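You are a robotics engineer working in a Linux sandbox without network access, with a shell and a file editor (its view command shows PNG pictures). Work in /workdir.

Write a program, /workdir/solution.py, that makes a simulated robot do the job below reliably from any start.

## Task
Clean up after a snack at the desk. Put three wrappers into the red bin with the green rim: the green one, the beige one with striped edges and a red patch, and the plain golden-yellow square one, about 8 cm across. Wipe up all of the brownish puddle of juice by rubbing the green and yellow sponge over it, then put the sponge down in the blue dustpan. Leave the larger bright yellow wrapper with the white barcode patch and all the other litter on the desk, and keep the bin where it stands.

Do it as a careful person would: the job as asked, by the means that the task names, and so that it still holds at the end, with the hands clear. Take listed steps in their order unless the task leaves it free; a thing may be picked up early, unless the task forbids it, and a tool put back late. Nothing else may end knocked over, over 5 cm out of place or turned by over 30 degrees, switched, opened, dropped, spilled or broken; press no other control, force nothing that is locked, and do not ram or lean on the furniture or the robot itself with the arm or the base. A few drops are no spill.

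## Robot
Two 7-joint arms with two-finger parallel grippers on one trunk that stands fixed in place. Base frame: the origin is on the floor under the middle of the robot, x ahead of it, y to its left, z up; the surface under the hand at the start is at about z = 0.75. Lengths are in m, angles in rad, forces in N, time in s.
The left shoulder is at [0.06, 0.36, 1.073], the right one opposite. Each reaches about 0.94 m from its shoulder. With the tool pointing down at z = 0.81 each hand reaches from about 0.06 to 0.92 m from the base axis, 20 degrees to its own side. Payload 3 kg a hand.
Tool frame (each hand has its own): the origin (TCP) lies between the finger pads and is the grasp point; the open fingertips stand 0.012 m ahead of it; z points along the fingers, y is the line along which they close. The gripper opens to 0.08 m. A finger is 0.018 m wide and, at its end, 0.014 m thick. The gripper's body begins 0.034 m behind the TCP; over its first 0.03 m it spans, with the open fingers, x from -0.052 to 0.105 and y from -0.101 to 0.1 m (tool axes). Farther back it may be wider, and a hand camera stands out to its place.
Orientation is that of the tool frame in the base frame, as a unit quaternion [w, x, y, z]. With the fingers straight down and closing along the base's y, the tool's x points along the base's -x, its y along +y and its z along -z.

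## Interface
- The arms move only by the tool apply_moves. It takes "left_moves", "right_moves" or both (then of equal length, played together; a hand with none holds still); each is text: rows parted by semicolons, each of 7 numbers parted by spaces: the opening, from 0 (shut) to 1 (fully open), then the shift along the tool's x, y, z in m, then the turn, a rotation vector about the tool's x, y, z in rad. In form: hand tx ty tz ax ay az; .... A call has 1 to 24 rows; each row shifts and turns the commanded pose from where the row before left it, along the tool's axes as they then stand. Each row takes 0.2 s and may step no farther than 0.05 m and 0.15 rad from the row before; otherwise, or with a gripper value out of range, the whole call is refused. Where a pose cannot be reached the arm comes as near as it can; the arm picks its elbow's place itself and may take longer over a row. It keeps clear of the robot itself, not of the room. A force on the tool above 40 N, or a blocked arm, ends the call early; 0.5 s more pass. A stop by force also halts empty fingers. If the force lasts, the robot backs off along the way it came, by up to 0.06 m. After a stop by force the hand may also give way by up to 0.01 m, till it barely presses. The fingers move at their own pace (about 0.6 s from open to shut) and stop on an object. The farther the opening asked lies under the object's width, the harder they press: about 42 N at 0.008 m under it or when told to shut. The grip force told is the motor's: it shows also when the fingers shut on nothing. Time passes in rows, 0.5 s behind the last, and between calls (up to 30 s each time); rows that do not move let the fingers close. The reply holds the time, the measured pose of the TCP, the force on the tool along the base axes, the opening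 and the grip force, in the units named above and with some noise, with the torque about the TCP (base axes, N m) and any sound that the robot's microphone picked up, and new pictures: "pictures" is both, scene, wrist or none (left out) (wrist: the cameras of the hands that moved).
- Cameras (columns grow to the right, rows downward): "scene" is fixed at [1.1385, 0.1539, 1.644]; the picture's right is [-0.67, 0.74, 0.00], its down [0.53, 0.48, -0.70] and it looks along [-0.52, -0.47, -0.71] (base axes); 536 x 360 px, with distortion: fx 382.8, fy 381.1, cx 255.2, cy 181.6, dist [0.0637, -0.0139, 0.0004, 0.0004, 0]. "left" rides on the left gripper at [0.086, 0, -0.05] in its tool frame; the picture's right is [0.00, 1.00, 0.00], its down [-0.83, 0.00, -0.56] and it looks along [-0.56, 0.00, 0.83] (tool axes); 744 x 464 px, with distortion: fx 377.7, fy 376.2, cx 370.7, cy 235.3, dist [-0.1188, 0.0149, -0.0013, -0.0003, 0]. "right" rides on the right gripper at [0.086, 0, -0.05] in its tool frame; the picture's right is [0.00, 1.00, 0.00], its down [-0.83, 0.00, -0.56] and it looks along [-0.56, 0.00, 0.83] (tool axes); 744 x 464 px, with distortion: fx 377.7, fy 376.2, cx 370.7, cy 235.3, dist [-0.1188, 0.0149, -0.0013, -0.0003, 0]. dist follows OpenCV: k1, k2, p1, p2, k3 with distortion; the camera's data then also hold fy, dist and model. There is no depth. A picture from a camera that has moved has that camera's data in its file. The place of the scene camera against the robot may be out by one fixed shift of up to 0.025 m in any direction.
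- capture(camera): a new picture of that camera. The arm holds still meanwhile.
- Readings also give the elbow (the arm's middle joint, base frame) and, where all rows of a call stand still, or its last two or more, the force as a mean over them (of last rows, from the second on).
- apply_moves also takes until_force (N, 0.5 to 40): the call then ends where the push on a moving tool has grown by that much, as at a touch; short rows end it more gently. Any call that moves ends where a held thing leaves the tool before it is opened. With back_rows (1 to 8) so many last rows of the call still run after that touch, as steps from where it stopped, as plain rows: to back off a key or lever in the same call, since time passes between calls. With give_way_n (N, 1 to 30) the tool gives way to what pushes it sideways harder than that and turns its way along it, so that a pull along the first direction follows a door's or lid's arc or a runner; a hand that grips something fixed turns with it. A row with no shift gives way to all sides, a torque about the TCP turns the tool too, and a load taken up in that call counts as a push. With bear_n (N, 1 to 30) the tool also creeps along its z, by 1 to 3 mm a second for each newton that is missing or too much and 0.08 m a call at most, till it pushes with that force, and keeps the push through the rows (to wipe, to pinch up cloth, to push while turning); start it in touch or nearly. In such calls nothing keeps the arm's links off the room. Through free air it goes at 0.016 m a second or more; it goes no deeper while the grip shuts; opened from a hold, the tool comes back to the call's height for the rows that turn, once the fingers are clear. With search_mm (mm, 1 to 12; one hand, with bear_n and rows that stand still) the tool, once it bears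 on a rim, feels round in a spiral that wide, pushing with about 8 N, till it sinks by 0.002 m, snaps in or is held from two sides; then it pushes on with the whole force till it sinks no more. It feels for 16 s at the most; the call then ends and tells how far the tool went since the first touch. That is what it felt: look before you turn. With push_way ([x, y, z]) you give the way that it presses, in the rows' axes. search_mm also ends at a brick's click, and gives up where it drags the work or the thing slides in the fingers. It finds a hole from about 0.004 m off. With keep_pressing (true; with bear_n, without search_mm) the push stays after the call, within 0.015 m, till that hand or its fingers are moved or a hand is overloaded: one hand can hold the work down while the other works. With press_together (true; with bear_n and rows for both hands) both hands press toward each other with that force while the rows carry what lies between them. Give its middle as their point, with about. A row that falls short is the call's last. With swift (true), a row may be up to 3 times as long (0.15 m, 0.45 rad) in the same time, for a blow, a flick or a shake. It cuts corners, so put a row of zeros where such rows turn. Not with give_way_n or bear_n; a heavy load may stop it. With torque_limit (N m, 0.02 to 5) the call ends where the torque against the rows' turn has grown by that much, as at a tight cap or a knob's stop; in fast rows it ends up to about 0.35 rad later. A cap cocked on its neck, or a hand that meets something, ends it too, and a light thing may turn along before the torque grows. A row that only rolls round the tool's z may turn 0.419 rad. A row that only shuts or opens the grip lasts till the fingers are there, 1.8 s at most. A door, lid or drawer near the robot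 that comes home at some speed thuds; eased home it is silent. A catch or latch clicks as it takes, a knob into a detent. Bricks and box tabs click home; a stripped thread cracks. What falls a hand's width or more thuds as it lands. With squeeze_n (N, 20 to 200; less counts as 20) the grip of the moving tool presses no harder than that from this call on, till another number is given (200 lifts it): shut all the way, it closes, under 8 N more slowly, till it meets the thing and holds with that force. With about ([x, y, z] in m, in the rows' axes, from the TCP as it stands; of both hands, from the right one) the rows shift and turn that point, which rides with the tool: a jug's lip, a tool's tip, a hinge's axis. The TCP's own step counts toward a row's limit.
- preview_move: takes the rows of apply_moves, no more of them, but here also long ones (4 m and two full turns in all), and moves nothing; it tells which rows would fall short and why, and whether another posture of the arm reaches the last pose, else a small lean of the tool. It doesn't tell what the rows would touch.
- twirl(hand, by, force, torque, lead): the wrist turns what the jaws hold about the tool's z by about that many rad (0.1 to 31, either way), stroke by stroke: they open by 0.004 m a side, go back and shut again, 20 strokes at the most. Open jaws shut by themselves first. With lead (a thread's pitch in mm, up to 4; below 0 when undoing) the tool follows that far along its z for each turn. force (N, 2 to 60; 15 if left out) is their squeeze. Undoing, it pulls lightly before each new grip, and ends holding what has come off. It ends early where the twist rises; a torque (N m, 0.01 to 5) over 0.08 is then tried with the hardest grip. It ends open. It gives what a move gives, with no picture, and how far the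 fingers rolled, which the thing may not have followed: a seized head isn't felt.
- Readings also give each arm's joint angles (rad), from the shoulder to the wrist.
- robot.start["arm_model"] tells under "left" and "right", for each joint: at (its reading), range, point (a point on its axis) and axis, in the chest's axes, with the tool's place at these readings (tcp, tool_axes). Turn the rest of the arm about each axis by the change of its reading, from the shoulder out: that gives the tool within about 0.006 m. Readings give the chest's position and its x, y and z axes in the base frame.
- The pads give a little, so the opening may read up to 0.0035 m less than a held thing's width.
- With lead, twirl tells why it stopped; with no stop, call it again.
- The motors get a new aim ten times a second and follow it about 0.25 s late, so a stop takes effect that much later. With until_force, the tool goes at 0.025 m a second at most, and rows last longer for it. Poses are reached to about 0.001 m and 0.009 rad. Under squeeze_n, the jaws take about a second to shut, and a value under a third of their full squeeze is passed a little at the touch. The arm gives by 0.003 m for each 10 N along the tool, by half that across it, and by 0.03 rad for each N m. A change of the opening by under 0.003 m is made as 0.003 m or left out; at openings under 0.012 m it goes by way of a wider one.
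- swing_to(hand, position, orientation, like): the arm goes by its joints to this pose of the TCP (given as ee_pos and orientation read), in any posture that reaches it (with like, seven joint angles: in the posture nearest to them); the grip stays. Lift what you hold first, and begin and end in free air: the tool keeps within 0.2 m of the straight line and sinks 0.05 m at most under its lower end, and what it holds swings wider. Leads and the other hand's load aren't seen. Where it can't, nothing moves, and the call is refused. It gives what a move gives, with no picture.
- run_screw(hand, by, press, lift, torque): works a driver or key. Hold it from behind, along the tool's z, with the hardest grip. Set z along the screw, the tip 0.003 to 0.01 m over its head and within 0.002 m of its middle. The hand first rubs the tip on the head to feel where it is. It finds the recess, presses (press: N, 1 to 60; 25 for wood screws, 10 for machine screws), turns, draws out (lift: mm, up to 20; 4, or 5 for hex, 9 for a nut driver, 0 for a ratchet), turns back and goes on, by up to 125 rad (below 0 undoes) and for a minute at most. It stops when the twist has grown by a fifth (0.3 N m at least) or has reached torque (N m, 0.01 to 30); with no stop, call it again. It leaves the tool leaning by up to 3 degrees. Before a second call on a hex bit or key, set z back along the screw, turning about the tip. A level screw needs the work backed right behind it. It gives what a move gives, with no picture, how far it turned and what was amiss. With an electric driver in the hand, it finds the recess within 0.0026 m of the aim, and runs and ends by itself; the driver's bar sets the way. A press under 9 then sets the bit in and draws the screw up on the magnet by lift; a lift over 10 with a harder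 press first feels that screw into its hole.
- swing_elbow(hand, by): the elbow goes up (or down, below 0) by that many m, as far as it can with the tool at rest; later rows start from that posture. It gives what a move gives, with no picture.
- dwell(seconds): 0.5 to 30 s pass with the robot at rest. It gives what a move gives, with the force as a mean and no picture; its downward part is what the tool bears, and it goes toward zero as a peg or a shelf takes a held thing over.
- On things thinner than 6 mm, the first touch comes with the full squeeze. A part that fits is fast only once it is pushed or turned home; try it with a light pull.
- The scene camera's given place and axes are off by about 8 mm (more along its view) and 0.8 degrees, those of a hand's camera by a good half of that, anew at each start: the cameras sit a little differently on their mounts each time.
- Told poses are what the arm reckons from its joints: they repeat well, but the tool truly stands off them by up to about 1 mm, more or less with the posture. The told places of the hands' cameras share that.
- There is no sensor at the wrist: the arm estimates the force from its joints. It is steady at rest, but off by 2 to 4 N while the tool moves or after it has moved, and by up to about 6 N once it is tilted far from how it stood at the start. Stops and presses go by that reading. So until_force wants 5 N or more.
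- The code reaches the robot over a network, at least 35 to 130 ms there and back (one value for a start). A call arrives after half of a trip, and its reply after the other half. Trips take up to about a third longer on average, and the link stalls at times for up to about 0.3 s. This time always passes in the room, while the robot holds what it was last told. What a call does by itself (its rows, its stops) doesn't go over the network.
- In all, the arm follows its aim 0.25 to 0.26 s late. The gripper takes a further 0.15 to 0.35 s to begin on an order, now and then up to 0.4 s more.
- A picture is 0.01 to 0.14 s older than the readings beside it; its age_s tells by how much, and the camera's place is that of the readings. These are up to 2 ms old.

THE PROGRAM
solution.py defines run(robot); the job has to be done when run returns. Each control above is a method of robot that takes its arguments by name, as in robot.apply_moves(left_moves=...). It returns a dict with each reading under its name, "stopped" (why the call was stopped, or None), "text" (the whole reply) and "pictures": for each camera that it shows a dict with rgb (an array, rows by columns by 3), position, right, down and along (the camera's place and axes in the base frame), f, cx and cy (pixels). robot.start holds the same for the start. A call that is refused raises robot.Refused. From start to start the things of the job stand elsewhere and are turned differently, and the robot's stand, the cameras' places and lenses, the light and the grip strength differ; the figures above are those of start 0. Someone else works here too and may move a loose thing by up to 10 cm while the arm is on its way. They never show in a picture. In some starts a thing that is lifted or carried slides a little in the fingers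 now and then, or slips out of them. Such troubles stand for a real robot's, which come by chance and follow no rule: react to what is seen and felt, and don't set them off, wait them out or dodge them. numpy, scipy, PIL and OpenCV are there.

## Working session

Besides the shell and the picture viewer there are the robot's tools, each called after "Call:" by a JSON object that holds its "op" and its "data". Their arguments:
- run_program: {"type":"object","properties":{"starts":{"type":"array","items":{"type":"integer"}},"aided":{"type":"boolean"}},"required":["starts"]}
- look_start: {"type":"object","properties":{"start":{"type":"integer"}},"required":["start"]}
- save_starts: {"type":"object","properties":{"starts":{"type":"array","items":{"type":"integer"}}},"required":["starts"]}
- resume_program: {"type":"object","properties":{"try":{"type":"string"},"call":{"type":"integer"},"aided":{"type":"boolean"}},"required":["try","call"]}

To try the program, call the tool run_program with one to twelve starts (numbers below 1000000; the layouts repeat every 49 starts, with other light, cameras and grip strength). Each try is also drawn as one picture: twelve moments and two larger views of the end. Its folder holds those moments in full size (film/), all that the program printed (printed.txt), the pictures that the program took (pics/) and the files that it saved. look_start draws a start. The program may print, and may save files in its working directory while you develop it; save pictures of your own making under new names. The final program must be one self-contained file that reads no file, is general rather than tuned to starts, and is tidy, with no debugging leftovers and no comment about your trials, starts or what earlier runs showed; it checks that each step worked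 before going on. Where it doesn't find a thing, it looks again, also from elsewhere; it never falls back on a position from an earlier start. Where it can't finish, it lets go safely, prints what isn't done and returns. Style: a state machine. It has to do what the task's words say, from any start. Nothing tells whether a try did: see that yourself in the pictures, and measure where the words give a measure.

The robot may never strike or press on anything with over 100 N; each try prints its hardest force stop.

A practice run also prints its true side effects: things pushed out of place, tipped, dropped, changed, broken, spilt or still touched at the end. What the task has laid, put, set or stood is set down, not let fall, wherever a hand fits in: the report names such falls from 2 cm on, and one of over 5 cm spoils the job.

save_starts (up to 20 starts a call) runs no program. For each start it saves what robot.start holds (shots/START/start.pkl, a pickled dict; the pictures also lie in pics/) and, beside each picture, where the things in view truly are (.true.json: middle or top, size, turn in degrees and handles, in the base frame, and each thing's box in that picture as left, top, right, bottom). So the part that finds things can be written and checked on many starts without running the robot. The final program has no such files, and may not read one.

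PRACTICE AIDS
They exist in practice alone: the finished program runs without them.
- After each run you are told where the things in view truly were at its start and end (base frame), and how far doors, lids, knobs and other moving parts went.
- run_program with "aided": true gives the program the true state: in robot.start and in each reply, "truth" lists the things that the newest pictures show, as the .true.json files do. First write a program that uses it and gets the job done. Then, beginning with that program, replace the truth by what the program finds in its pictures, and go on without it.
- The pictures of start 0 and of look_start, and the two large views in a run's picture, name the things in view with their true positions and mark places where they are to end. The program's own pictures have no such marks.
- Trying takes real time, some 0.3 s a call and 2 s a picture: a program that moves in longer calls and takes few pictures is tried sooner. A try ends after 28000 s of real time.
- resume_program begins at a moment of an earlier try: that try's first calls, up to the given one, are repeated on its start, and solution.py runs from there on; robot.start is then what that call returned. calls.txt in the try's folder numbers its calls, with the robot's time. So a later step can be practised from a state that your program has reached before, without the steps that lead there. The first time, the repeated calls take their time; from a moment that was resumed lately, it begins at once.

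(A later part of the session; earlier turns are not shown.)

View /workdir/view/a.png

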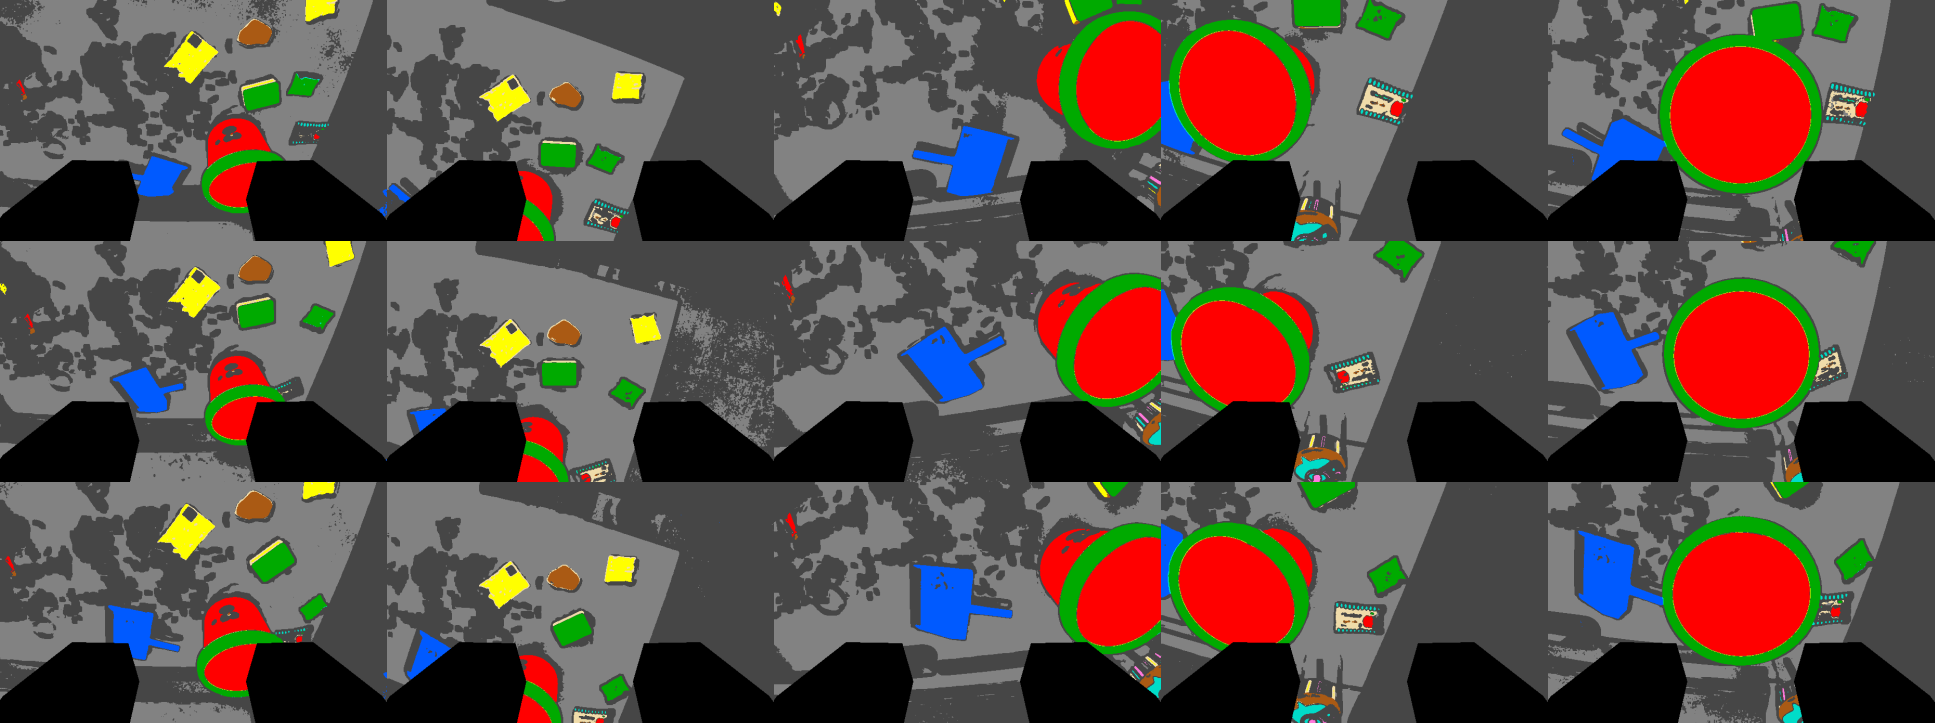

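```bash
cd /workdir; ls; ls dev; cat dev/p1_base.py
```

```text
dev
pics
runs
shots
solution.py
start0
view
cam.py
e1.py
e2.py
e3.py
e4.py
e5.py
e6.py
evalsee.py
k.py
lib0.py
mont.py
p1_base.py
p2_see.py
p3_kin.py
stats.py
stats2.py
"""Cleans up a desk: three wrappers into the bin, the juice wiped up, the sponge into the dustpan.

The hand cameras find the things by colour and shape. Each pose of the hand is chosen among
many for reach and for clearance from what stands about. A state machine runs the steps, checks
each one by touch and by sight, and repeats what did not work.
"""
from dataclasses import dataclass, field
from enum import Enum, auto

import cv2
import numpy as np
from scipy import ndimage, optimize
from scipy.spatial.transform import Rotation

# Lengths are in m, angles in rad, forces in N.
DESK = 0.75
UP = np.array([0.0, 0.0, 1.0])

FULL_OPENING = 0.08
FINGERTIP = 0.012
WRIST_BEHIND_TCP = 0.207
WRIST_RANGE = 0.80
CAMERA_PLACE = np.array([0.086, 0.0, -0.05])
CAMERA_SLANT = 0.598

BIN_TOP = DESK + 0.202
BIN_MOUTH = 0.090
BIN_RIM = 0.112
SPONGE_HALF = np.array([0.046, 0.031, 0.016])
CAP_HEIGHT = DESK + 0.244
RAIL_TOP = DESK + 0.130

# The dustpan's own frame: the origin is the middle of its floor, x runs towards the handle.
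PAN_HALF = np.array([0.069, 0.084])
PAN_FLOOR = 0.003
PAN_WALL = 0.055
PAN_LIP = 0.022
PAN_HANDLE = 0.106


# ---------------------------------------------------------------------------------- geometry

def heading(angle):
    """Level unit vectors at these angles from the base's x."""
    return np.stack([np.cos(angle), np.sin(angle), np.zeros_like(angle)], axis=-1)


def bearing(vector):
    return np.arctan2(vector[..., 1], vector[..., 0])


def wrapped(angle, period=2 * np.pi):
    return (angle + period / 2) % period - period / 2


def turned(vector):
    return Rotation.from_rotvec(vector).as_matrix()


def at_height(point, z):
    return np.array([point[0], point[1], z])


def level_distance(a, b):
    return np.linalg.norm(np.asarray(a)[..., :2] - np.asarray(b)[..., :2], axis=-1)


def tool_axes(yaw, lean=0.0, toward=0.0):
    """The hand pointing down, its camera facing `yaw`, its fingers leaning `toward` a bearing."""
    yaw, lean, toward = np.broadcast_arrays(*(np.asarray(a, float) for a in (yaw, lean, toward)))
    tilt = turned(heading(toward - np.pi / 2) * lean[..., None])
    return tilt @ turned(UP * yaw[..., None]) @ np.diag([-1.0, 1.0, -1.0])


def combinations(*choices):
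    return [grid.ravel() for grid in np.meshgrid(*choices, indexing="ij")]


def ring(centre, radius, z, spacing=0.015):
    angles = np.linspace(0, 2 * np.pi, int(2 * np.pi * radius / spacing) + 4, endpoint=False)
    return at_height(centre, z) + radius * heading(angles)


def line(start, end, spacing=0.008):
    return np.linspace(start, end, int(np.linalg.norm(np.subtract(end, start)) / spacing) + 2)
```

```bash
cd /workdir; cat dev/p2_see.py
```

```text
# -------------------------------------------------------------------------------------- sight

UNSEEN, PLAIN, BARE, RED, GREEN, TEAL, YELLOW, BEIGE, BROWN, BLUE, PINK = range(11)

# Hue (degrees), saturation and brightness once the bare desk has been made white.
COLOURS = {
    BEIGE: ((25, 75), (0.13, 0.42), (0.95, 9)),
    RED: ((335, 372), (0.50, 1), (0.10, 9)),
    GREEN: ((85, 162), (0.24, 1), (0.15, 9)),
    TEAL: ((162, 194), (0.24, 1), (0.35, 9)),
    YELLOW: ((38, 72), (0.42, 1), (0.45, 9)),
    BROWN: ((17, 38), (0.33, 1), (0.45, 9)),
    BLUE: ((194, 230), (0.34, 1), (0.25, 9)),
    PINK: ((295, 340), (0.24, 0.6), (0.90, 9)),
}

# A chart is a picture redrawn on a level plane: its rows run along x, its columns along y.
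CELL = 0.002
CHART_ORIGIN = np.array([0.1, -0.9])
CHART = CHART_ORIGIN + CELL * np.stack(np.mgrid[:600, :750], axis=-1).astype(np.float32)


def disc(radius):
    size = 2 * int(round(radius / CELL)) + 1
    return cv2.getStructuringElement(cv2.MORPH_ELLIPSE, (size, size))


def grown(mask, radius):
    return cv2.dilate(mask.astype(np.uint8), disc(radius)) > 0


def shrunk(mask, radius):
    return cv2.erode(mask.astype(np.uint8), disc(radius)) > 0


def blobs(mask, least_area):
    """The connected parts of a chart mask, the largest first."""
    _, index, stats, _ = cv2.connectedComponentsWithStats(mask.astype(np.uint8))
    areas = stats[1:, cv2.CC_STAT_AREA] * CELL ** 2
    return [index == k + 1 for k in np.argsort(-areas) if areas[k] >= least_area]


def convex(mask):
    hull = np.zeros(mask.shape, np.uint8)
    cv2.fillConvexPoly(hull, cv2.convexHull(cv2.findNonZero(mask.astype(np.uint8))), 1)
    return hull > 0


def corners(low, high):
    return np.stack(combinations(*zip(low, high)), axis=1)


class View:
    """One picture of a hand camera, its pixels labelled by colour."""

    def __init__(self, picture, opening):
        self.camera = picture
        self.eye = np.array(picture["position"], float)
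        self.rgb = cv2.GaussianBlur(picture["rgb"].astype(np.float32), (0, 0), 0.8) + 1
        self.free = self._free_of_fingers(opening)
        grey = self.rgb.mean(axis=2)
        spread = cv2.blur(grey ** 2, (9, 9)) - cv2.blur(grey, (9, 9)) ** 2
        self.smooth = spread < (0.05 * grey) ** 2 + 4
        self.hsv = self.labels = None
        self._lookup = {}

    def _free_of_fingers(self, opening):
        free = np.ones(self.rgb.shape[:2], np.uint8)
        sine, cosine = np.sin(CAMERA_SLANT), np.cos(CAMERA_SLANT)
        to_camera = np.array([[0, 1, 0], [-cosine, 0, -sine], [-sine, 0, cosine]])
        for side in (-1, 1):
            inner = opening / 2 - 0.008
            finger = np.vstack([
                corners([-0.016, side * inner, -0.012], [0.016, side * (inner + 0.03), 0.018]),
                corners([-0.016, side * inner, -0.034], [0.016, side * (inner + 0.046), -0.015])])
            outline = self._pixels((finger - CAMERA_PLACE) @ to_camera.T)
            cv2.fillConvexPoly(free, cv2.convexHull(outline.astype(np.int32)), 0)
        return free > 0

    def _pixels(self, local):
        k1, k2, p1, p2, k3 = (float(k) for k in self.camera["dist"])
        depth = np.maximum(local[..., 2], 1e-3)
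        x, y = np.clip(local[..., 0] / depth, -2, 2), np.clip(local[..., 1] / depth, -2, 2)
        r2 = x * x + y * y
        scale = np.maximum(1 + r2 * (k1 + r2 * (k2 + r2 * k3)), 0.7)
        across = x * scale + 2 * p1 * x * y + p2 * (r2 + 2 * x * x)
        down = y * scale + p1 * (r2 + 2 * y * y) + 2 * p2 * x * y
        return np.stack([self.camera["cx"] + self.camera["f"] * across,
                         self.camera["cy"] + self.camera["fy"] * down], axis=-1)

    def chart(self, image, z=DESK):
        """A pixel image redrawn on the plane at height z, 0 where the picture does not reach."""
        if z not in self._lookup:
            axes = np.array([self.camera[k] for k in ("right", "down", "along")], np.float32)
            local = ((CHART - self.eye[:2].astype(np.float32)) @ axes[:, :2].T
                     + np.float32(z - self.eye[2]) * axes[:, 2])
            pixels = self._pixels(local).astype(np.float32)
            pixels[local[..., 2] < 0.02] = -10
            self._lookup[z] = pixels
        if image.dtype == bool:
            return self.chart(image.astype(np.uint8), z) > 0
        return cv2.remap(image, self._lookup[z], None, cv2.INTER_NEAREST)

    def label(self, desk_colour):
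        self.hsv = cv2.cvtColor(self.rgb / np.float32(desk_colour), cv2.COLOR_RGB2HSV)
        hue, saturation, value = cv2.split(self.hsv)
        self.labels = np.full(hue.shape, PLAIN, np.uint8)
        self.labels[self.smooth & (saturation < 0.14) & (value > 0.68) & (value < 1.6)] = BARE
        for colour, (hues, saturations, values) in COLOURS.items():
            self.labels[((hue - hues[0]) % 360 < hues[1] - hues[0])
                        & (saturation > saturations[0]) & (saturation <= saturations[1])
                        & (value > values[0]) & (value < values[1])] = colour
        self.labels[~self.free] = UNSEEN

    def behind(self, centre, radius, top):
        """The part of the desk's chart that an upright cylinder covers or hides."""
        rays = CHART - self.eye[:2].astype(np.float32)
        to_centre = (centre[:2] - self.eye[:2]).astype(np.float32)
        first = max(0.0, (self.eye[2] - top) / (self.eye[2] - DESK))
        share = np.clip(rays @ to_centre / ((rays * rays).sum(axis=2) + 1e-9), first, 1)
        return np.linalg.norm(rays * share[..., None] - to_centre, axis=2) < radius


class Fit:
    """Matches a model, a list of convex parts with their colours, against a chart."""

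    def __init__(self, view, labels, z, seed, span):
        corner = np.maximum(((seed[:2] - span - CHART_ORIGIN) / CELL).astype(int), 0)
        size = int(2 * span / CELL)
        self.window = np.s_[corner[0]:corner[0] + size, corner[1]:corner[1] + size]
        self.origin = CHART_ORIGIN + corner * CELL
        self.labels, self.eye, self.z = labels[self.window], view.eye, z
        self.seen = self.labels != UNSEEN

    def draw(self, parts, pose):
        canvas = np.zeros(self.labels.shape, np.uint8)
        cosine, sine = np.cos(pose[2]), np.sin(pose[2])
        for points, colour in parts:
            level = points[:, :2] @ [[cosine, sine], [-sine, cosine]] + pose[:2] - self.eye[:2]
            stretch = (self.eye[2] - self.z) / np.maximum(self.eye[2] - points[:, 2:], 0.01)
            cells = (self.eye[:2] + level * stretch - self.origin)[:, ::-1] / CELL
            cv2.fillConvexPoly(canvas, cv2.convexHull(np.int32(cells * 16)), colour, shift=4)
        return canvas

    def tally(self, parts, pose):
        """How many cells agree with the model, how many are in view, and how many it has."""
        canvas = self.draw(parts, pose)
        coloured = canvas > PLAIN
        return (np.count_nonzero(coloured & (canvas == self.labels)),
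                np.count_nonzero(coloured & self.seen), np.count_nonzero(coloured))

    def cost(self, parts, pose):
        agree, in_view, _ = self.tally(parts, pose)
        return in_view - 2 * agree

    def best(self, parts, starts, keep=3):
        """The best pose, the share of the model that agrees, and the share that is in view."""
        def refine(pose):
            simplex = np.vstack([pose, pose + np.diag([0.012, 0.012, 0.15])])
            return optimize.minimize(lambda p: self.cost(parts, p), pose, method="Nelder-Mead",
                                     options={"initial_simplex": simplex, "xatol": 1e-3,
                                              "fatol": 1, "maxfev": 150})

        starts = sorted(starts, key=lambda pose: self.cost(parts, pose))[:keep]
        pose = refine(min(map(refine, starts), key=lambda found: found.fun).x).x
        agree, in_view, whole = self.tally(parts, pose)
        return pose, agree / max(in_view, 1), in_view / max(whole, 1)

    def silhouette(self, parts, pose):
        mask = np.zeros(CHART.shape[:2], bool)
        mask[self.window] = self.draw(parts, pose) > 0
        return mask


@dataclass
class Sighting:
    """Where a thing was seen; `doubt` grows with the range and with how much of it was hidden."""
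    centre: np.ndarray
    doubt: float
    whole: bool = True
    yaw: float = 0.0
    half: np.ndarray = None
    mask: np.ndarray = field(default=None, repr=False)


def sighting(view, centre, share_seen, **more):
    distance = np.linalg.norm(centre - view.eye)
    doubt = 0.002 + 0.012 * distance ** 2 / (view.eye[2] - centre[2]) + 0.03 * (1 - share_seen)
    return Sighting(centre, doubt, share_seen > 0.9, **more)


def starts_around(seed, offsets, yaws):
    x, y, yaw = combinations(offsets, offsets, yaws)
    return list(np.stack([seed[0] + x, seed[1] + y, yaw], axis=1))


def find_bin(view):
    if view.eye[2] < BIN_TOP + 0.07:
        return None
    labels = view.chart(view.labels, BIN_TOP)
    radii = np.hypot(*np.mgrid[-30:31, -30:31]) * 2 * CELL
    rim, mouth = (radii > BIN_MOUTH) & (radii < BIN_RIM), radii < BIN_MOUTH
    match = sum(cv2.filter2D(np.float32(labels[::2, ::2] == colour), -1, shape / shape.sum())
                for colour, shape in ((GREEN, rim), (RED, mouth)))
    if match.max() < 0.7:
        return None
    seed = CHART[::2, ::2][np.unravel_index(match.argmax(), match.shape)]
    circles = [(0.072, DESK), (0.095, BIN_TOP - 0.028), (BIN_RIM, BIN_TOP - 0.026),
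               (0.108, BIN_TOP - 0.005), (BIN_MOUTH, BIN_TOP - 0.005)]
    foot, neck, skirt, crown, inner = (ring((0, 0), r, z, 0.02) for r, z in circles)
    parts = [(np.vstack([foot, neck]), RED), (np.vstack([skirt, crown]), GREEN), (inner, RED)]
    fit = Fit(view, labels, BIN_TOP, seed, 0.16)
    pose, agreement, share = fit.best(parts, starts_around(seed, [0.0], [0.0]))
    if agreement < 0.7 or share < 0.4:
        return None
    return sighting(view, at_height(pose, BIN_TOP), share)


def find_tumbler(view):
    """The tall tumbler, by its pink cap."""
    if view.eye[2] < CAP_HEIGHT + 0.12:
        return None
    labels = view.chart(view.labels, CAP_HEIGHT)
    for cap in blobs(shrunk(labels == PINK, 0.006), 0.0002):
        if cap.sum() * CELL ** 2 < 0.004 and (labels[grown(cap, 0.06)] == TEAL).sum() > 40:
            share = np.mean(labels[grown(cap, 0.02)] != UNSEEN)
            return sighting(view, at_height(CHART[cap].mean(axis=0), CAP_HEIGHT), share)
    return None


def find_rail(view):
    """The rail along the desk's back, by the straight lower edge of the reddish board above it."""
    if view.eye[2] < RAIL_TOP + 0.25:
        return None
    labels = view.chart(view.labels, RAIL_TOP)
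    redness = view.chart(np.log(view.rgb[..., 0] / view.rgb[..., 1]), RAIL_TOP)
    plain = np.isin(labels, (PLAIN, BARE, BEIGE))[::2, ::2]
    points, redness = CHART[::2, ::2][plain], redness[::2, ::2][plain]
    best = (0.1, None)
    for yaw in np.linspace(-0.3, 0.3, 31):
        rows = ((points @ heading(yaw)[:2] + 0.5) / (2 * CELL)).astype(int)
        count, total = (ndimage.uniform_filter1d(np.bincount(rows, weights, 500).astype(float), 5)
                        for weights in (None, redness))
        mean = total / np.maximum(count, 1)
        step = np.where(np.minimum(count[6:], count[:-6]) > 60, mean[6:] - mean[:-6], 0)
        if step.max() > best[0]:
            edge = points[np.abs(rows - step.argmax() - 3) <= 1].mean(axis=0)
            front = at_height(edge, RAIL_TOP) - 0.024 * heading(yaw)
            best = (step.max(), sighting(view, front, 1.0, yaw=yaw))
    return best[1]


def pan_parts():
    (x, y), floor, top = PAN_HALF, DESK + PAN_FLOOR, DESK + PAN_WALL
    sides = [np.array([[-x, s, DESK], [-x, s, DESK + 0.008], [x - 0.028, s, top], [x, s, top],
                       [x, s, DESK]]) for s in (-y, y)]
    parts = [corners([-x + PAN_LIP, -y, floor], [x, y, floor]), corners([x, -y, DESK], [x, y, top]),
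             corners([x, -0.008, top - 0.019], [x + PAN_HANDLE, 0.008, top - 0.004]), *sides]
    return [(points, BLUE) for points in parts]


def find_pan(view, labels):
    for blob in blobs(shrunk(labels == BLUE, 0.004), 0.004)[:2]:
        seed = CHART[blob].mean(axis=0)
        fit = Fit(view, labels, DESK, seed, 0.26)
        starts = starts_around(seed, [-0.03, 0, 0.03], np.arange(0, 2 * np.pi, np.pi / 12))
        pose, agreement, share = fit.best(pan_parts(), starts, keep=6)
        mask = fit.silhouette(pan_parts(), pose)
        if agreement > 0.6 and share > 0.5 and mask[blob].mean() > 0.85:
            return sighting(view, at_height(pose, DESK), share, yaw=pose[2], mask=mask)
    return None


def sponge_models():
    """The sponge lying green side up, green side down, and on its long edge."""
    (x, y, z), pad = SPONGE_HALF, 0.007
    top = DESK + 2 * z
    upright = [(corners([-x, -y, DESK], [x, y, top]), YELLOW),
               (corners([-x, -y, top - pad], [x, y, top]), GREEN)]
    flipped = [(corners([-x, -y, DESK], [x, y, DESK + pad]), GREEN),
               (corners([-x, -y, DESK + pad], [x, y, top]), YELLOW)]
    foam = (corners([-x, -z, DESK], [x, z - pad, DESK + 2 * y]), YELLOW)
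    scourer = (corners([-x, z - pad, DESK], [x, z, DESK + 2 * y]), GREEN)
    on_edge = SPONGE_HALF[[0, 2, 1]]
    return [(upright, SPONGE_HALF), (flipped, SPONGE_HALF),
            ([foam, scourer], on_edge), ([scourer, foam], on_edge)]


def find_sponge(view, labels):
    """The sponge is the box of its size whose faces are evenly coloured, unlike crumpled foil."""
    labels = np.where(labels == BEIGE, YELLOW, labels)
    coloured = np.isin(labels, (GREEN, YELLOW))
    even = coloured & view.chart(view.smooth)
    best = (0.0, None)
    for blob in blobs(shrunk(even, 0.004), 0.0005)[:3]:
        seed = CHART[blob].mean(axis=0)
        fit = Fit(view, labels, DESK, seed, 0.14)
        under = seed + (view.eye[:2] - seed) * 2 * SPONGE_HALF[2] / (view.eye[2] - DESK)
        starts = starts_around(under, [-0.012, 0, 0.012], np.arange(0, 2 * np.pi, np.pi / 8))
        for parts, half in sponge_models():
            pose, agreement, share = fit.best(parts, starts, keep=2)
            mask = fit.silhouette(parts, pose)
            fringe = grown(mask, 0.010) & ~grown(mask, 0.004) & (labels != UNSEEN)
            quality = agreement - 0.5 * coloured[fringe].sum() / max(fringe.sum(), 1)
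            if quality > max(best[0], 0.72) and share > 0.6:
                best = (quality, sighting(view, at_height(pose, DESK + half[2]), share,
                                          yaw=pose[2], half=half, mask=mask))
            if quality > 0.85 and share > 0.6:
                return best[1]
    return best[1]


def flat_sighting(view, labels, mask):
    share = 1 - 2 * np.mean(labels[grown(mask, 0.006) & ~mask] == UNSEEN)
    centre = CHART[mask].mean(axis=0)
    centre += (view.eye[:2] - centre) * 0.005 / (view.eye[2] - DESK)
    return sighting(view, at_height(centre, DESK), share, mask=mask)


def patches(view, labels, colours, gap):
    """Flat patches of these colours, bridged over gaps, each with its area."""
    mask = shrunk(grown(np.isin(labels, colours), gap), gap)
    for blob in blobs(grown(shrunk(mask, 0.004), 0.004), 0.001):
        yield flat_sighting(view, labels, convex(blob)), convex(blob).sum() * CELL ** 2


def find_flat_things(view, labels):
    """The wrappers and the puddle. A yellow wrapper is told from the other by its size."""
    found = {}
    saturation = view.chart(view.hsv[..., 1].copy())
    for thing, area in patches(view, labels, (GREEN,), 0.006):
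        if 0.0018 < area < 0.0052 and thing.whole:
            found.setdefault("green wrapper", thing)
    for thing, area in patches(view, labels, (YELLOW,), 0.004):
        if 0.0066 < area < 0.013:
            found.setdefault("large wrapper", thing)
        elif 0.0024 < area < 0.006 and thing.whole and np.median(saturation[thing.mask]) > 0.62:
            found.setdefault("golden wrapper", thing)
    for thing, area in patches(view, labels, (TEAL, BEIGE, RED), 0.008):
        inside = labels[thing.mask]
        if 0.003 < area < 0.013 and np.mean(inside == TEAL) > 0.02 and np.mean(inside == BEIGE) > 0.1:
            found.setdefault("beige wrapper", thing)
    for thing, area in patches(view, labels, (BROWN,), 0.002):
        if area < 0.02 and np.mean(labels[thing.mask] == BROWN) > 0.7:
            found.setdefault("puddle", thing)
    return found


class Scene:
    """What is known of the desk, kept up to date from every picture."""

    def __init__(self):
        self.things = {}
        self.bare = np.zeros(CHART.shape[:2], bool)
        self.desk_colour = {}

    def take_in(self, side, picture, opening):
        """Reads a picture; returns the view and the things that it shows."""
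        view = View(picture, opening)
        view.label(self._desk_colour(side, view))
        seen = {}
        for name, find in (("bin", find_bin), ("tumbler", find_tumbler), ("rail", find_rail)):
            self._note(seen, name, find(view))
        labels = self.desk_chart(view)
        self._note(seen, "dustpan", find_pan(view, labels))
        self._note(seen, "sponge", find_sponge(view, labels))
        self.bare |= shrunk(labels == BARE, 0.01)
        if "sponge" in seen:
            labels[grown(seen["sponge"].mask, 0.004)] = PLAIN
        for name, thing in find_flat_things(view, labels).items():
            self._note(seen, name, thing)
        return view, seen

    def _desk_colour(self, side, view):
        """The colour of the bare desk in this picture, which stands for the light's colour."""
        colours = view.chart(view.rgb)
        usable = view.chart(view.smooth & view.free)
        if not self.bare.any():
            usable &= level_distance(CHART, view.eye + 0.25 * heading(0.0)) < 0.25
        else:
            usable &= self.bare
        if side in self.desk_colour:
            ratio = np.log(colours[usable] / self.desk_colour[side])
            usable[usable] = (np.ptp(ratio, axis=1) < 0.25) & (np.abs(ratio[:, 1]) < 0.6)
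        if usable.sum() * CELL ** 2 > 0.004:
            colour = np.median(colours[usable], axis=0)
            self.desk_colour.setdefault(side, colour)
            return colour
        return self.desk_colour.get(side, np.median(view.rgb[view.smooth], axis=0))

    def _note(self, seen, name, thing):
        """A sighting replaces the older one if it is surer, or if the thing has moved."""
        if thing is None:
            return
        seen[name], old = thing, self.things.get(name)
        moved = (old is not None and name not in ("rail", "tumbler")
                 and level_distance(old.centre, thing.centre) > old.doubt + thing.doubt)
        if old is None or moved or thing.doubt <= old.doubt:
            self.things[name] = thing

    def desk_chart(self, view):
        """The colour labels on the desk's plane, without what the tall things hide."""
        labels = view.chart(view.labels)
        for name, radius, top in (("bin", BIN_RIM + 0.005, BIN_TOP),
                                  ("tumbler", 0.07, CAP_HEIGHT + 0.04)):
            if name in self.things:
                labels[view.behind(self.things[name].centre, radius, top)] = UNSEEN
        if "rail" in self.things:
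            rail = self.things["rail"]
            ahead = heading(rail.yaw)[:2]
            gap = (rail.centre[:2] - view.eye[:2]) @ ahead
            stretch = (view.eye[2] - DESK) / max(view.eye[2] - DESK - 0.057, 0.01)
            labels[(CHART - view.eye[:2]) @ ahead > min(gap * stretch, gap + 0.1)] = UNSEEN
        return labels
```

```bash
cd /workdir; cat dev/p3_kin.py; cat dev/lib0.py; cat dev/evalsee.py; cat dev/mont.py; cat dev/cam.py
```

```text
# --------------------------------------------------------------------------------- kinematics

@dataclass
class Postures:
    """A batch of joint angles, with where they put the joints and the tool."""
    angles: np.ndarray
    joints: np.ndarray
    axes: np.ndarray
    position: np.ndarray
    rotation: np.ndarray


class Kinematics:
    LEAST_ELBOW_BEND = 0.6
    JOINT_MARGIN = 0.04

    def __init__(self, start, side):
        model = start["arm_model"][side]
        chest, frame = np.array(start["chest position"]), np.array(start["chest axes"])
        self.rest = np.array(model["at"])
        self.low, self.high = np.array(model["range"]).T
        self.low, self.high = self.low + self.JOINT_MARGIN, self.high - self.JOINT_MARGIN
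        self.low[3] = self.LEAST_ELBOW_BEND
        self.points = chest + np.array(model["point"]) @ frame
        self.axes = np.array(model["axis"]) @ frame
        self.axes /= np.linalg.norm(self.axes, axis=1, keepdims=True)
        self.tcp = chest + np.array(model["tcp"]) @ frame
        self.tool = (np.array(model["tool_axes"]) @ frame).T
        self.shoulder = self.points[0]
        self.sense = np.sign(self.axes[0, 2])

    def forward(self, angles):
        angles = np.atleast_2d(angles)
        rotation, shift = np.tile(np.eye(3), (len(angles), 1, 1)), np.zeros((len(angles), 3))
        joints, axes = [], []
        for point, axis, angle in zip(self.points, self.axes, (angles - self.rest).T):
            joints.append(rotation @ point + shift)
            axes.append(rotation @ axis)
            rotation = rotation @ turned(angle[:, None] * axis)
            shift = joints[-1] - rotation @ point
        return Postures(angles, np.stack(joints, 1), np.stack(axes, 1),
                        rotation @ self.tcp + shift, rotation @ self.tool)

    def solve(self, angles, position, rotation, rounds=25):
        """The postures nearest to `angles` that reach the poses, and which of them do."""
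        for _ in range(rounds + 1):
            now = self.forward(angles)
            twist = Rotation.from_matrix(rotation @ now.rotation.transpose(0, 2, 1)).as_rotvec()
            error = np.hstack([position - now.position, 0.3 * twist])
            columns = np.concatenate([np.cross(now.axes, now.position[:, None] - now.joints),
                                      0.3 * now.axes], axis=2)
            for _ in range(2):
                normal = columns.transpose(0, 2, 1) @ columns + 1e-4 * np.eye(6)
                step = (columns @ np.linalg.solve(normal, error[..., None]))[..., 0]
                stuck = (((now.angles <= self.low) & (step < 0))
                         | ((now.angles >= self.high) & (step > 0)))
                columns = columns * ~stuck[..., None]
            step /= np.maximum(1, np.abs(step).max(axis=1, keepdims=True) / 0.35)
            angles = np.clip(now.angles + step, self.low, self.high)
        return now, np.linalg.norm(error, axis=1) < 0.0015

    def first_guess(self, position, rotation, swivel):
        """Elbow-up postures facing the poses, the elbow swung aside by `swivel`."""
        aim = bearing(position - WRIST_BEHIND_TCP * rotation[:, :, 2] - self.shoulder)
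        far = np.clip((level_distance(position, self.shoulder) - 0.35) / 0.45, 0, 1)
        middle = (self.low[6] + self.high[6]) / 2
        yaw = bearing(rotation[:, :, 1]) - np.pi / 2
        roll = middle + wrapped(self.sense * (aim - yaw) - middle)
        angles = np.stack([self.sense * (aim + 0.6 * swivel), 0.9 * far, -self.sense * swivel,
                           2.6 - 1.5 * far, 0 * far, 0.5 + 0.5 * far, roll], axis=1)
        return np.clip(angles, self.low, self.high)


def hand_boxes(opening):
    """The hand as boxes in the tool frame, each a low and a high corner."""
    tips, knuckles = opening / 2 + 0.014, opening / 2 + 0.028
    return np.array([
        [[-0.009, -tips, -0.012], [0.009, tips, FINGERTIP]],
        [[-0.010, -knuckles, -0.034], [0.010, knuckles, -0.012]],
        [[-0.021, -0.104, -0.060], [0.021, 0.104, -0.034]],
        [[-0.030, -0.104, -0.125], [0.030, 0.104, -0.060]],
        [[-0.056, -0.018, -0.092], [-0.020, 0.018, -0.046]],
        [[0.020, -0.016, -0.100], [0.110, 0.016, -0.049]],
        [[-0.042, 0.000, -0.160], [0.042, 0.100, -0.100]],
        [[-0.046, -0.046, -0.290], [0.046, 0.046, -0.100]]])


def near(points, places, margin):
    inside = (points > places.min(axis=0) - margin) & (points < places.max(axis=0) + margin)
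    return points[inside.all(axis=1)].astype(np.float32)


def box_clearance(position, rotation, boxes, points):
    """For each pose, the least distance from boxes that ride on the tool to the points."""
    points = near(points, position, 0.36)
    least = np.full(len(position), 1.0)
    for at in range(0, len(position) if len(points) else 0, 100):
        part = slice(at, at + 100)
        offsets = (points - position[part, None].astype(np.float32)).transpose(0, 2, 1)
        local = rotation[part].transpose(0, 2, 1).astype(np.float32) @ offsets
        for low, high in np.asarray(boxes, np.float32)[..., None]:
            gap = np.maximum(np.maximum(low - local, local - high), 0)
            least[part] = np.minimum(least[part], np.sqrt((gap * gap).sum(axis=1).min(axis=1)))
    return least


def lowest(position, rotation, boxes):
    """For each pose, the height of the boxes' lowest corner over the desk."""
    heights = rotation[:, None, None, 2] * np.asarray(boxes)
    return position[:, 2] + heights.min(axis=2).sum(axis=2).min(axis=1) - DESK


def link_clearance(postures, points):
    """For each posture, the least distance from the forearm and the wrist to the points."""
    elbow, wrist, side = postures.joints[:, 3], postures.joints[:, 5], postures.axes[:, 5]
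    column = postures.position - WRIST_BEHIND_TCP * postures.rotation[:, :, 2]
    points = near(points, np.vstack([elbow, wrist, column]), 0.25)
    least = np.full(len(wrist), 1.0)
    capsules = [(wrist, column, 0.058), (wrist, wrist + 0.085 * side, 0.050),
                (wrist, elbow, 0.055), (wrist + 0.085 * side, elbow + 0.02 * side, 0.045)]
    for start, end, radius in capsules if len(points) else []:
        offsets, along = points - start[:, None], (end - start)[:, None]
        share = np.clip((offsets * along).sum(axis=2) / (along * along).sum(axis=2), 0, 1)
        distance = np.linalg.norm(offsets - share[..., None] * along, axis=2)
        least = np.minimum(least, distance.min(axis=1) - radius)
    return least


import json, math, pickle
import numpy as np, cv2
from scipy.spatial.transform import Rotation as Rot

DOWN = np.diag([-1.0, 1.0, -1.0])
def rz(a): return Rot.from_rotvec([0,0,a]).as_matrix()
def orient(yaw, lean=0.0, lean_dir=0.0):
    ax = np.array([np.sin(lean_dir), -np.cos(lean_dir), 0.0])
    return Rot.from_rotvec(ax*lean).as_matrix() @ rz(yaw) @ DOWN
def q2m(q): return Rot.from_quat([q[1],q[2],q[3],q[0]]).as_matrix()
def m2q(R):
    x,y,z,w = Rot.from_matrix(R).as_quat(); return [float(w),float(x),float(y),float(z)]
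class H:
    def __init__(s, robot, side):
        s.r=robot; s.side=side; s.last=robot.start; s.g=s.last[side+'_gripper_width']/0.08
        s.g=min(1.0,s.g)
    def pose(s): return np.array(s.last[s.side+'_ee_pos']), q2m(s.last[s.side+'_orientation'])
    def send(s, rows, **kw):
        txt='; '.join(' '.join(f'{v:.5f}' for v in r) for r in rows)
        kw.setdefault('pictures','none')
        s.last=s.r.apply_moves(**{s.side+'_moves':txt}, **kw); return s.last
    def rows(s, p1, R1, step=0.04, turn=0.12, g=None):
        p0,R0=s.pose(); g=s.g if g is None else g
        rv=Rot.from_matrix(R0.T@R1).as_rotvec()
        n=max(1,int(np.ceil(max(np.linalg.norm(p1-p0)/step, np.linalg.norm(rv)/turn))))
        out=[]; R=R0
        for i in range(n):
            out.append([g,*(R.T@(p1-p0)/n),*(rv/n)]); R=R@Rot.from_rotvec(rv/n).as_matrix()
        return out
    def go(s, p1, R1=None, step=0.04, g=None, **kw):
        if g is not None: s.g=g
        R1=s.pose()[1] if R1 is None else R1
        rows=s.rows(np.array(p1,float),R1,step)
        for i in range(0,len(rows),24):
            r=s.send(rows[i:i+24],**kw)
            if r['stopped']: break
        return r
    def grip(s,g,n=4,**kw):
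        s.g=g; return s.send([[g,0,0,0,0,0,0]]*n,**kw)
    def show(s,tag=''):
        l=s.last; k=s.side
        print(tag,'t=%.1f'%l['time'],'p',l[k+'_ee_pos'],'F',l[k+'_ft_force'],'w',l[k+'_gripper_width'],'gf',l[k+'_grasp_force'],'q',l[k+'_joint angles'],'STOP' if l['stopped'] else '',l['stopped'] or '', [x for x in l['text'].split('\n') if 'sound' in x])
def truth(rep):
    t=rep['truth']
    if isinstance(t,dict) and 'things' in t: t=t['things']
    return {x['name']:x for x in t}
def campose(target, dist, yaw, tilt):
    """tool pose so that the camera looks at target from dist, tilt from the vertical"""
    R=orient(yaw, tilt-np.arcsin(0.5628), yaw)
    along=R@np.array([-0.5628,0,0.8266])
    c=np.array(target)-along*dist
    return c-R@np.array([0.086,0,-0.05]), R
import sys,glob,os,json,time,pickle; sys.path.insert(0,'dev')
os.system('cat dev/p1_base.py dev/p2_see.py dev/p3_kin.py > dev/k.py')
from cam import load; from mont import montage; from k import *
PAL=np.array([[0,0,0],[70,70,70],[130,130,130],[0,0,255],[0,170,0],[200,220,0],[0,255,255],[170,220,240],[20,90,170],[255,90,0],[220,120,255]],np.uint8)
NM={'bin':'red bin','sponge':'sponge','green wrapper':'pea snack wrapper','golden wrapper':'toffee wrapper','beige wrapper':'cake wrapper','dustpan':'desk dustpan','tumbler':'pink star cap'}
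def true_xy(T,off=None):
    w=off if off is not None else np.array(T['pink star cap']['centre'][:2])-[0.508,0.309]
    o={k:np.array(T[v]['centre'][:2]) for k,v in NM.items() if v in T}
    o['tumbler']=w+[0.508,0.309]; o['large wrapper']=w; o['puddle']=w+[-0.074,0.158]; o['rail']=w+[0.487,0]
    y=np.radians(T['desk dustpan']['yaw']); o['dustpan']=o['dustpan']-0.05*np.array([np.cos(y),np.sin(y)])
    return o
if __name__=='__main__':
  err={}; ims=[]
  for r in sorted(glob.glob('runs/010_*')):
    T=json.load(open(r+'/truth.json')); X=true_xy(T); sc=Scene(); line_=r[-3:]
    for f in sorted(glob.glob(r+'/pics/*right.png')):
        t=time.time(); v,seen=sc.take_in('right',load(f),0.08); dt=time.time()-t
        line_+=' |'
        for n,s in seen.items():
            e=s.centre[:2]-X[n]
            if n=='rail': e[1]=s.yaw/10
            if n=='dustpan':
                y=np.radians(T['desk dustpan']['yaw']); e=np.array([[np.cos(y),np.sin(y)],[-np.sin(y),np.cos(y)]])@e
                if abs(wrapped(s.yaw-y))>0.1: line_+='PANYAW'
            err.setdefault(n,[]).append(e); line_+=' %s%.0f'%(n[:3],1000*np.linalg.norm(e))
        if r[-3:] in sys.argv[1:]: ims.append(PAL[v.labels])
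    print(line_,'%.1fs'%dt)
  for n,e in err.items(): print(n,len(e),(np.mean(e,0)*1000).round(1),(np.std(e,0)*1000).round(1))
  if ims: montage(ims,'view/a.png',5,0.52)
import sys, cv2, numpy as np
def montage(files, out, cols, scale=1.0, labels=None):
    ims=[]
    for i,f in enumerate(files):
        im=cv2.imread(f) if isinstance(f,str) else f.copy()
        if scale!=1: im=cv2.resize(im,None,fx=scale,fy=scale,interpolation=cv2.INTER_AREA if scale<1 else cv2.INTER_CUBIC)
        if labels: cv2.putText(im,str(labels[i]),(3,16),cv2.FONT_HERSHEY_SIMPLEX,0.55,(0,255,255),1,cv2.LINE_AA)
        ims.append(im)
    h=max(i.shape[0] for i in ims); w=max(i.shape[1] for i in ims)
    rows=(len(ims)+cols-1)//cols
    M=np.zeros((rows*h,cols*w,3),np.uint8)
    for k,im in enumerate(ims):
        r,c=divmod(k,cols); M[r*h:r*h+im.shape[0],c*w:c*w+im.shape[1]]=im
    cv2.imwrite(out,M)
import json, cv2, numpy as np
def load(path):
    d=json.load(open(path.replace('.png','.json'))); d['rgb']=cv2.imread(path)[:,:,::-1].copy(); return d
def project(c,P):
    d=np.asarray(P,float)-np.array(c['position'])
    z=d@np.array(c['along']); z=np.where(z>1e-3,z,1e-3)
    x=d@np.array(c['right'])/z; y=d@np.array(c['down'])/z
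    k1,k2,p1,p2,k3=c['dist']; r2=np.minimum(x*x+y*y,4); k=1+k1*r2+k2*r2*r2+k3*r2**3
    xd=x*k+2*p1*x*y+p2*(r2+2*x*x); yd=y*k+p1*(r2+2*y*y)+2*p2*x*y
    return np.stack([c['cx']+c['f']*xd,c['cy']+c['fy']*yd],-1)
def patch(c,ctr,yaw,z,half=0.08,res=0.0004,grid=True):
    a=np.arange(-half,half,res); U,V=np.meshgrid(a,-a)
    P=np.stack([ctr[0]+U*np.cos(yaw)-V*np.sin(yaw),ctr[1]+U*np.sin(yaw)+V*np.cos(yaw),np.full_like(U,z)],-1)
    uv=project(c,P).astype(np.float32)
    im=cv2.remap(c['rgb'],uv[...,0],uv[...,1],cv2.INTER_CUBIC)[:,:,::-1].copy()
    if grid:
        n=len(a)
        for g in np.arange(-half,half,0.01):
            for h in np.arange(-half,half,0.01):
                cv2.circle(im,(int(round((g+half)/res)),int(round((h+half)/res))),1 if abs(g)+abs(h)>1e-6 else 3,(255,0,255),-1)
    return im
def rays(c,uv):
    K=np.array([[c['f'],0,c['cx']],[0,c['fy'],c['cy']],[0,0,1]])
    n=cv2.undistortPoints(np.array(uv,float).reshape(-1,1,2),K,np.array(c['dist'],float)).reshape(-1,2)
    d=n[:,:1]*np.array(c['right'])+n[:,1:]*np.array(c['down'])+np.array(c['along'])
    return d/np.linalg.norm(d,axis=1,keepdims=True)
def tri(obs,axes=(0,1,2)):
    A=0;b=0
    for c,uv in obs:
        d=rays(c,[uv])[0][list(axes)]; d/=np.linalg.norm(d); M=np.eye(len(axes))-np.outer(d,d); A=A+M; b=b+M@np.array(c['position'])[list(axes)]
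    return np.linalg.solve(A,b)
```

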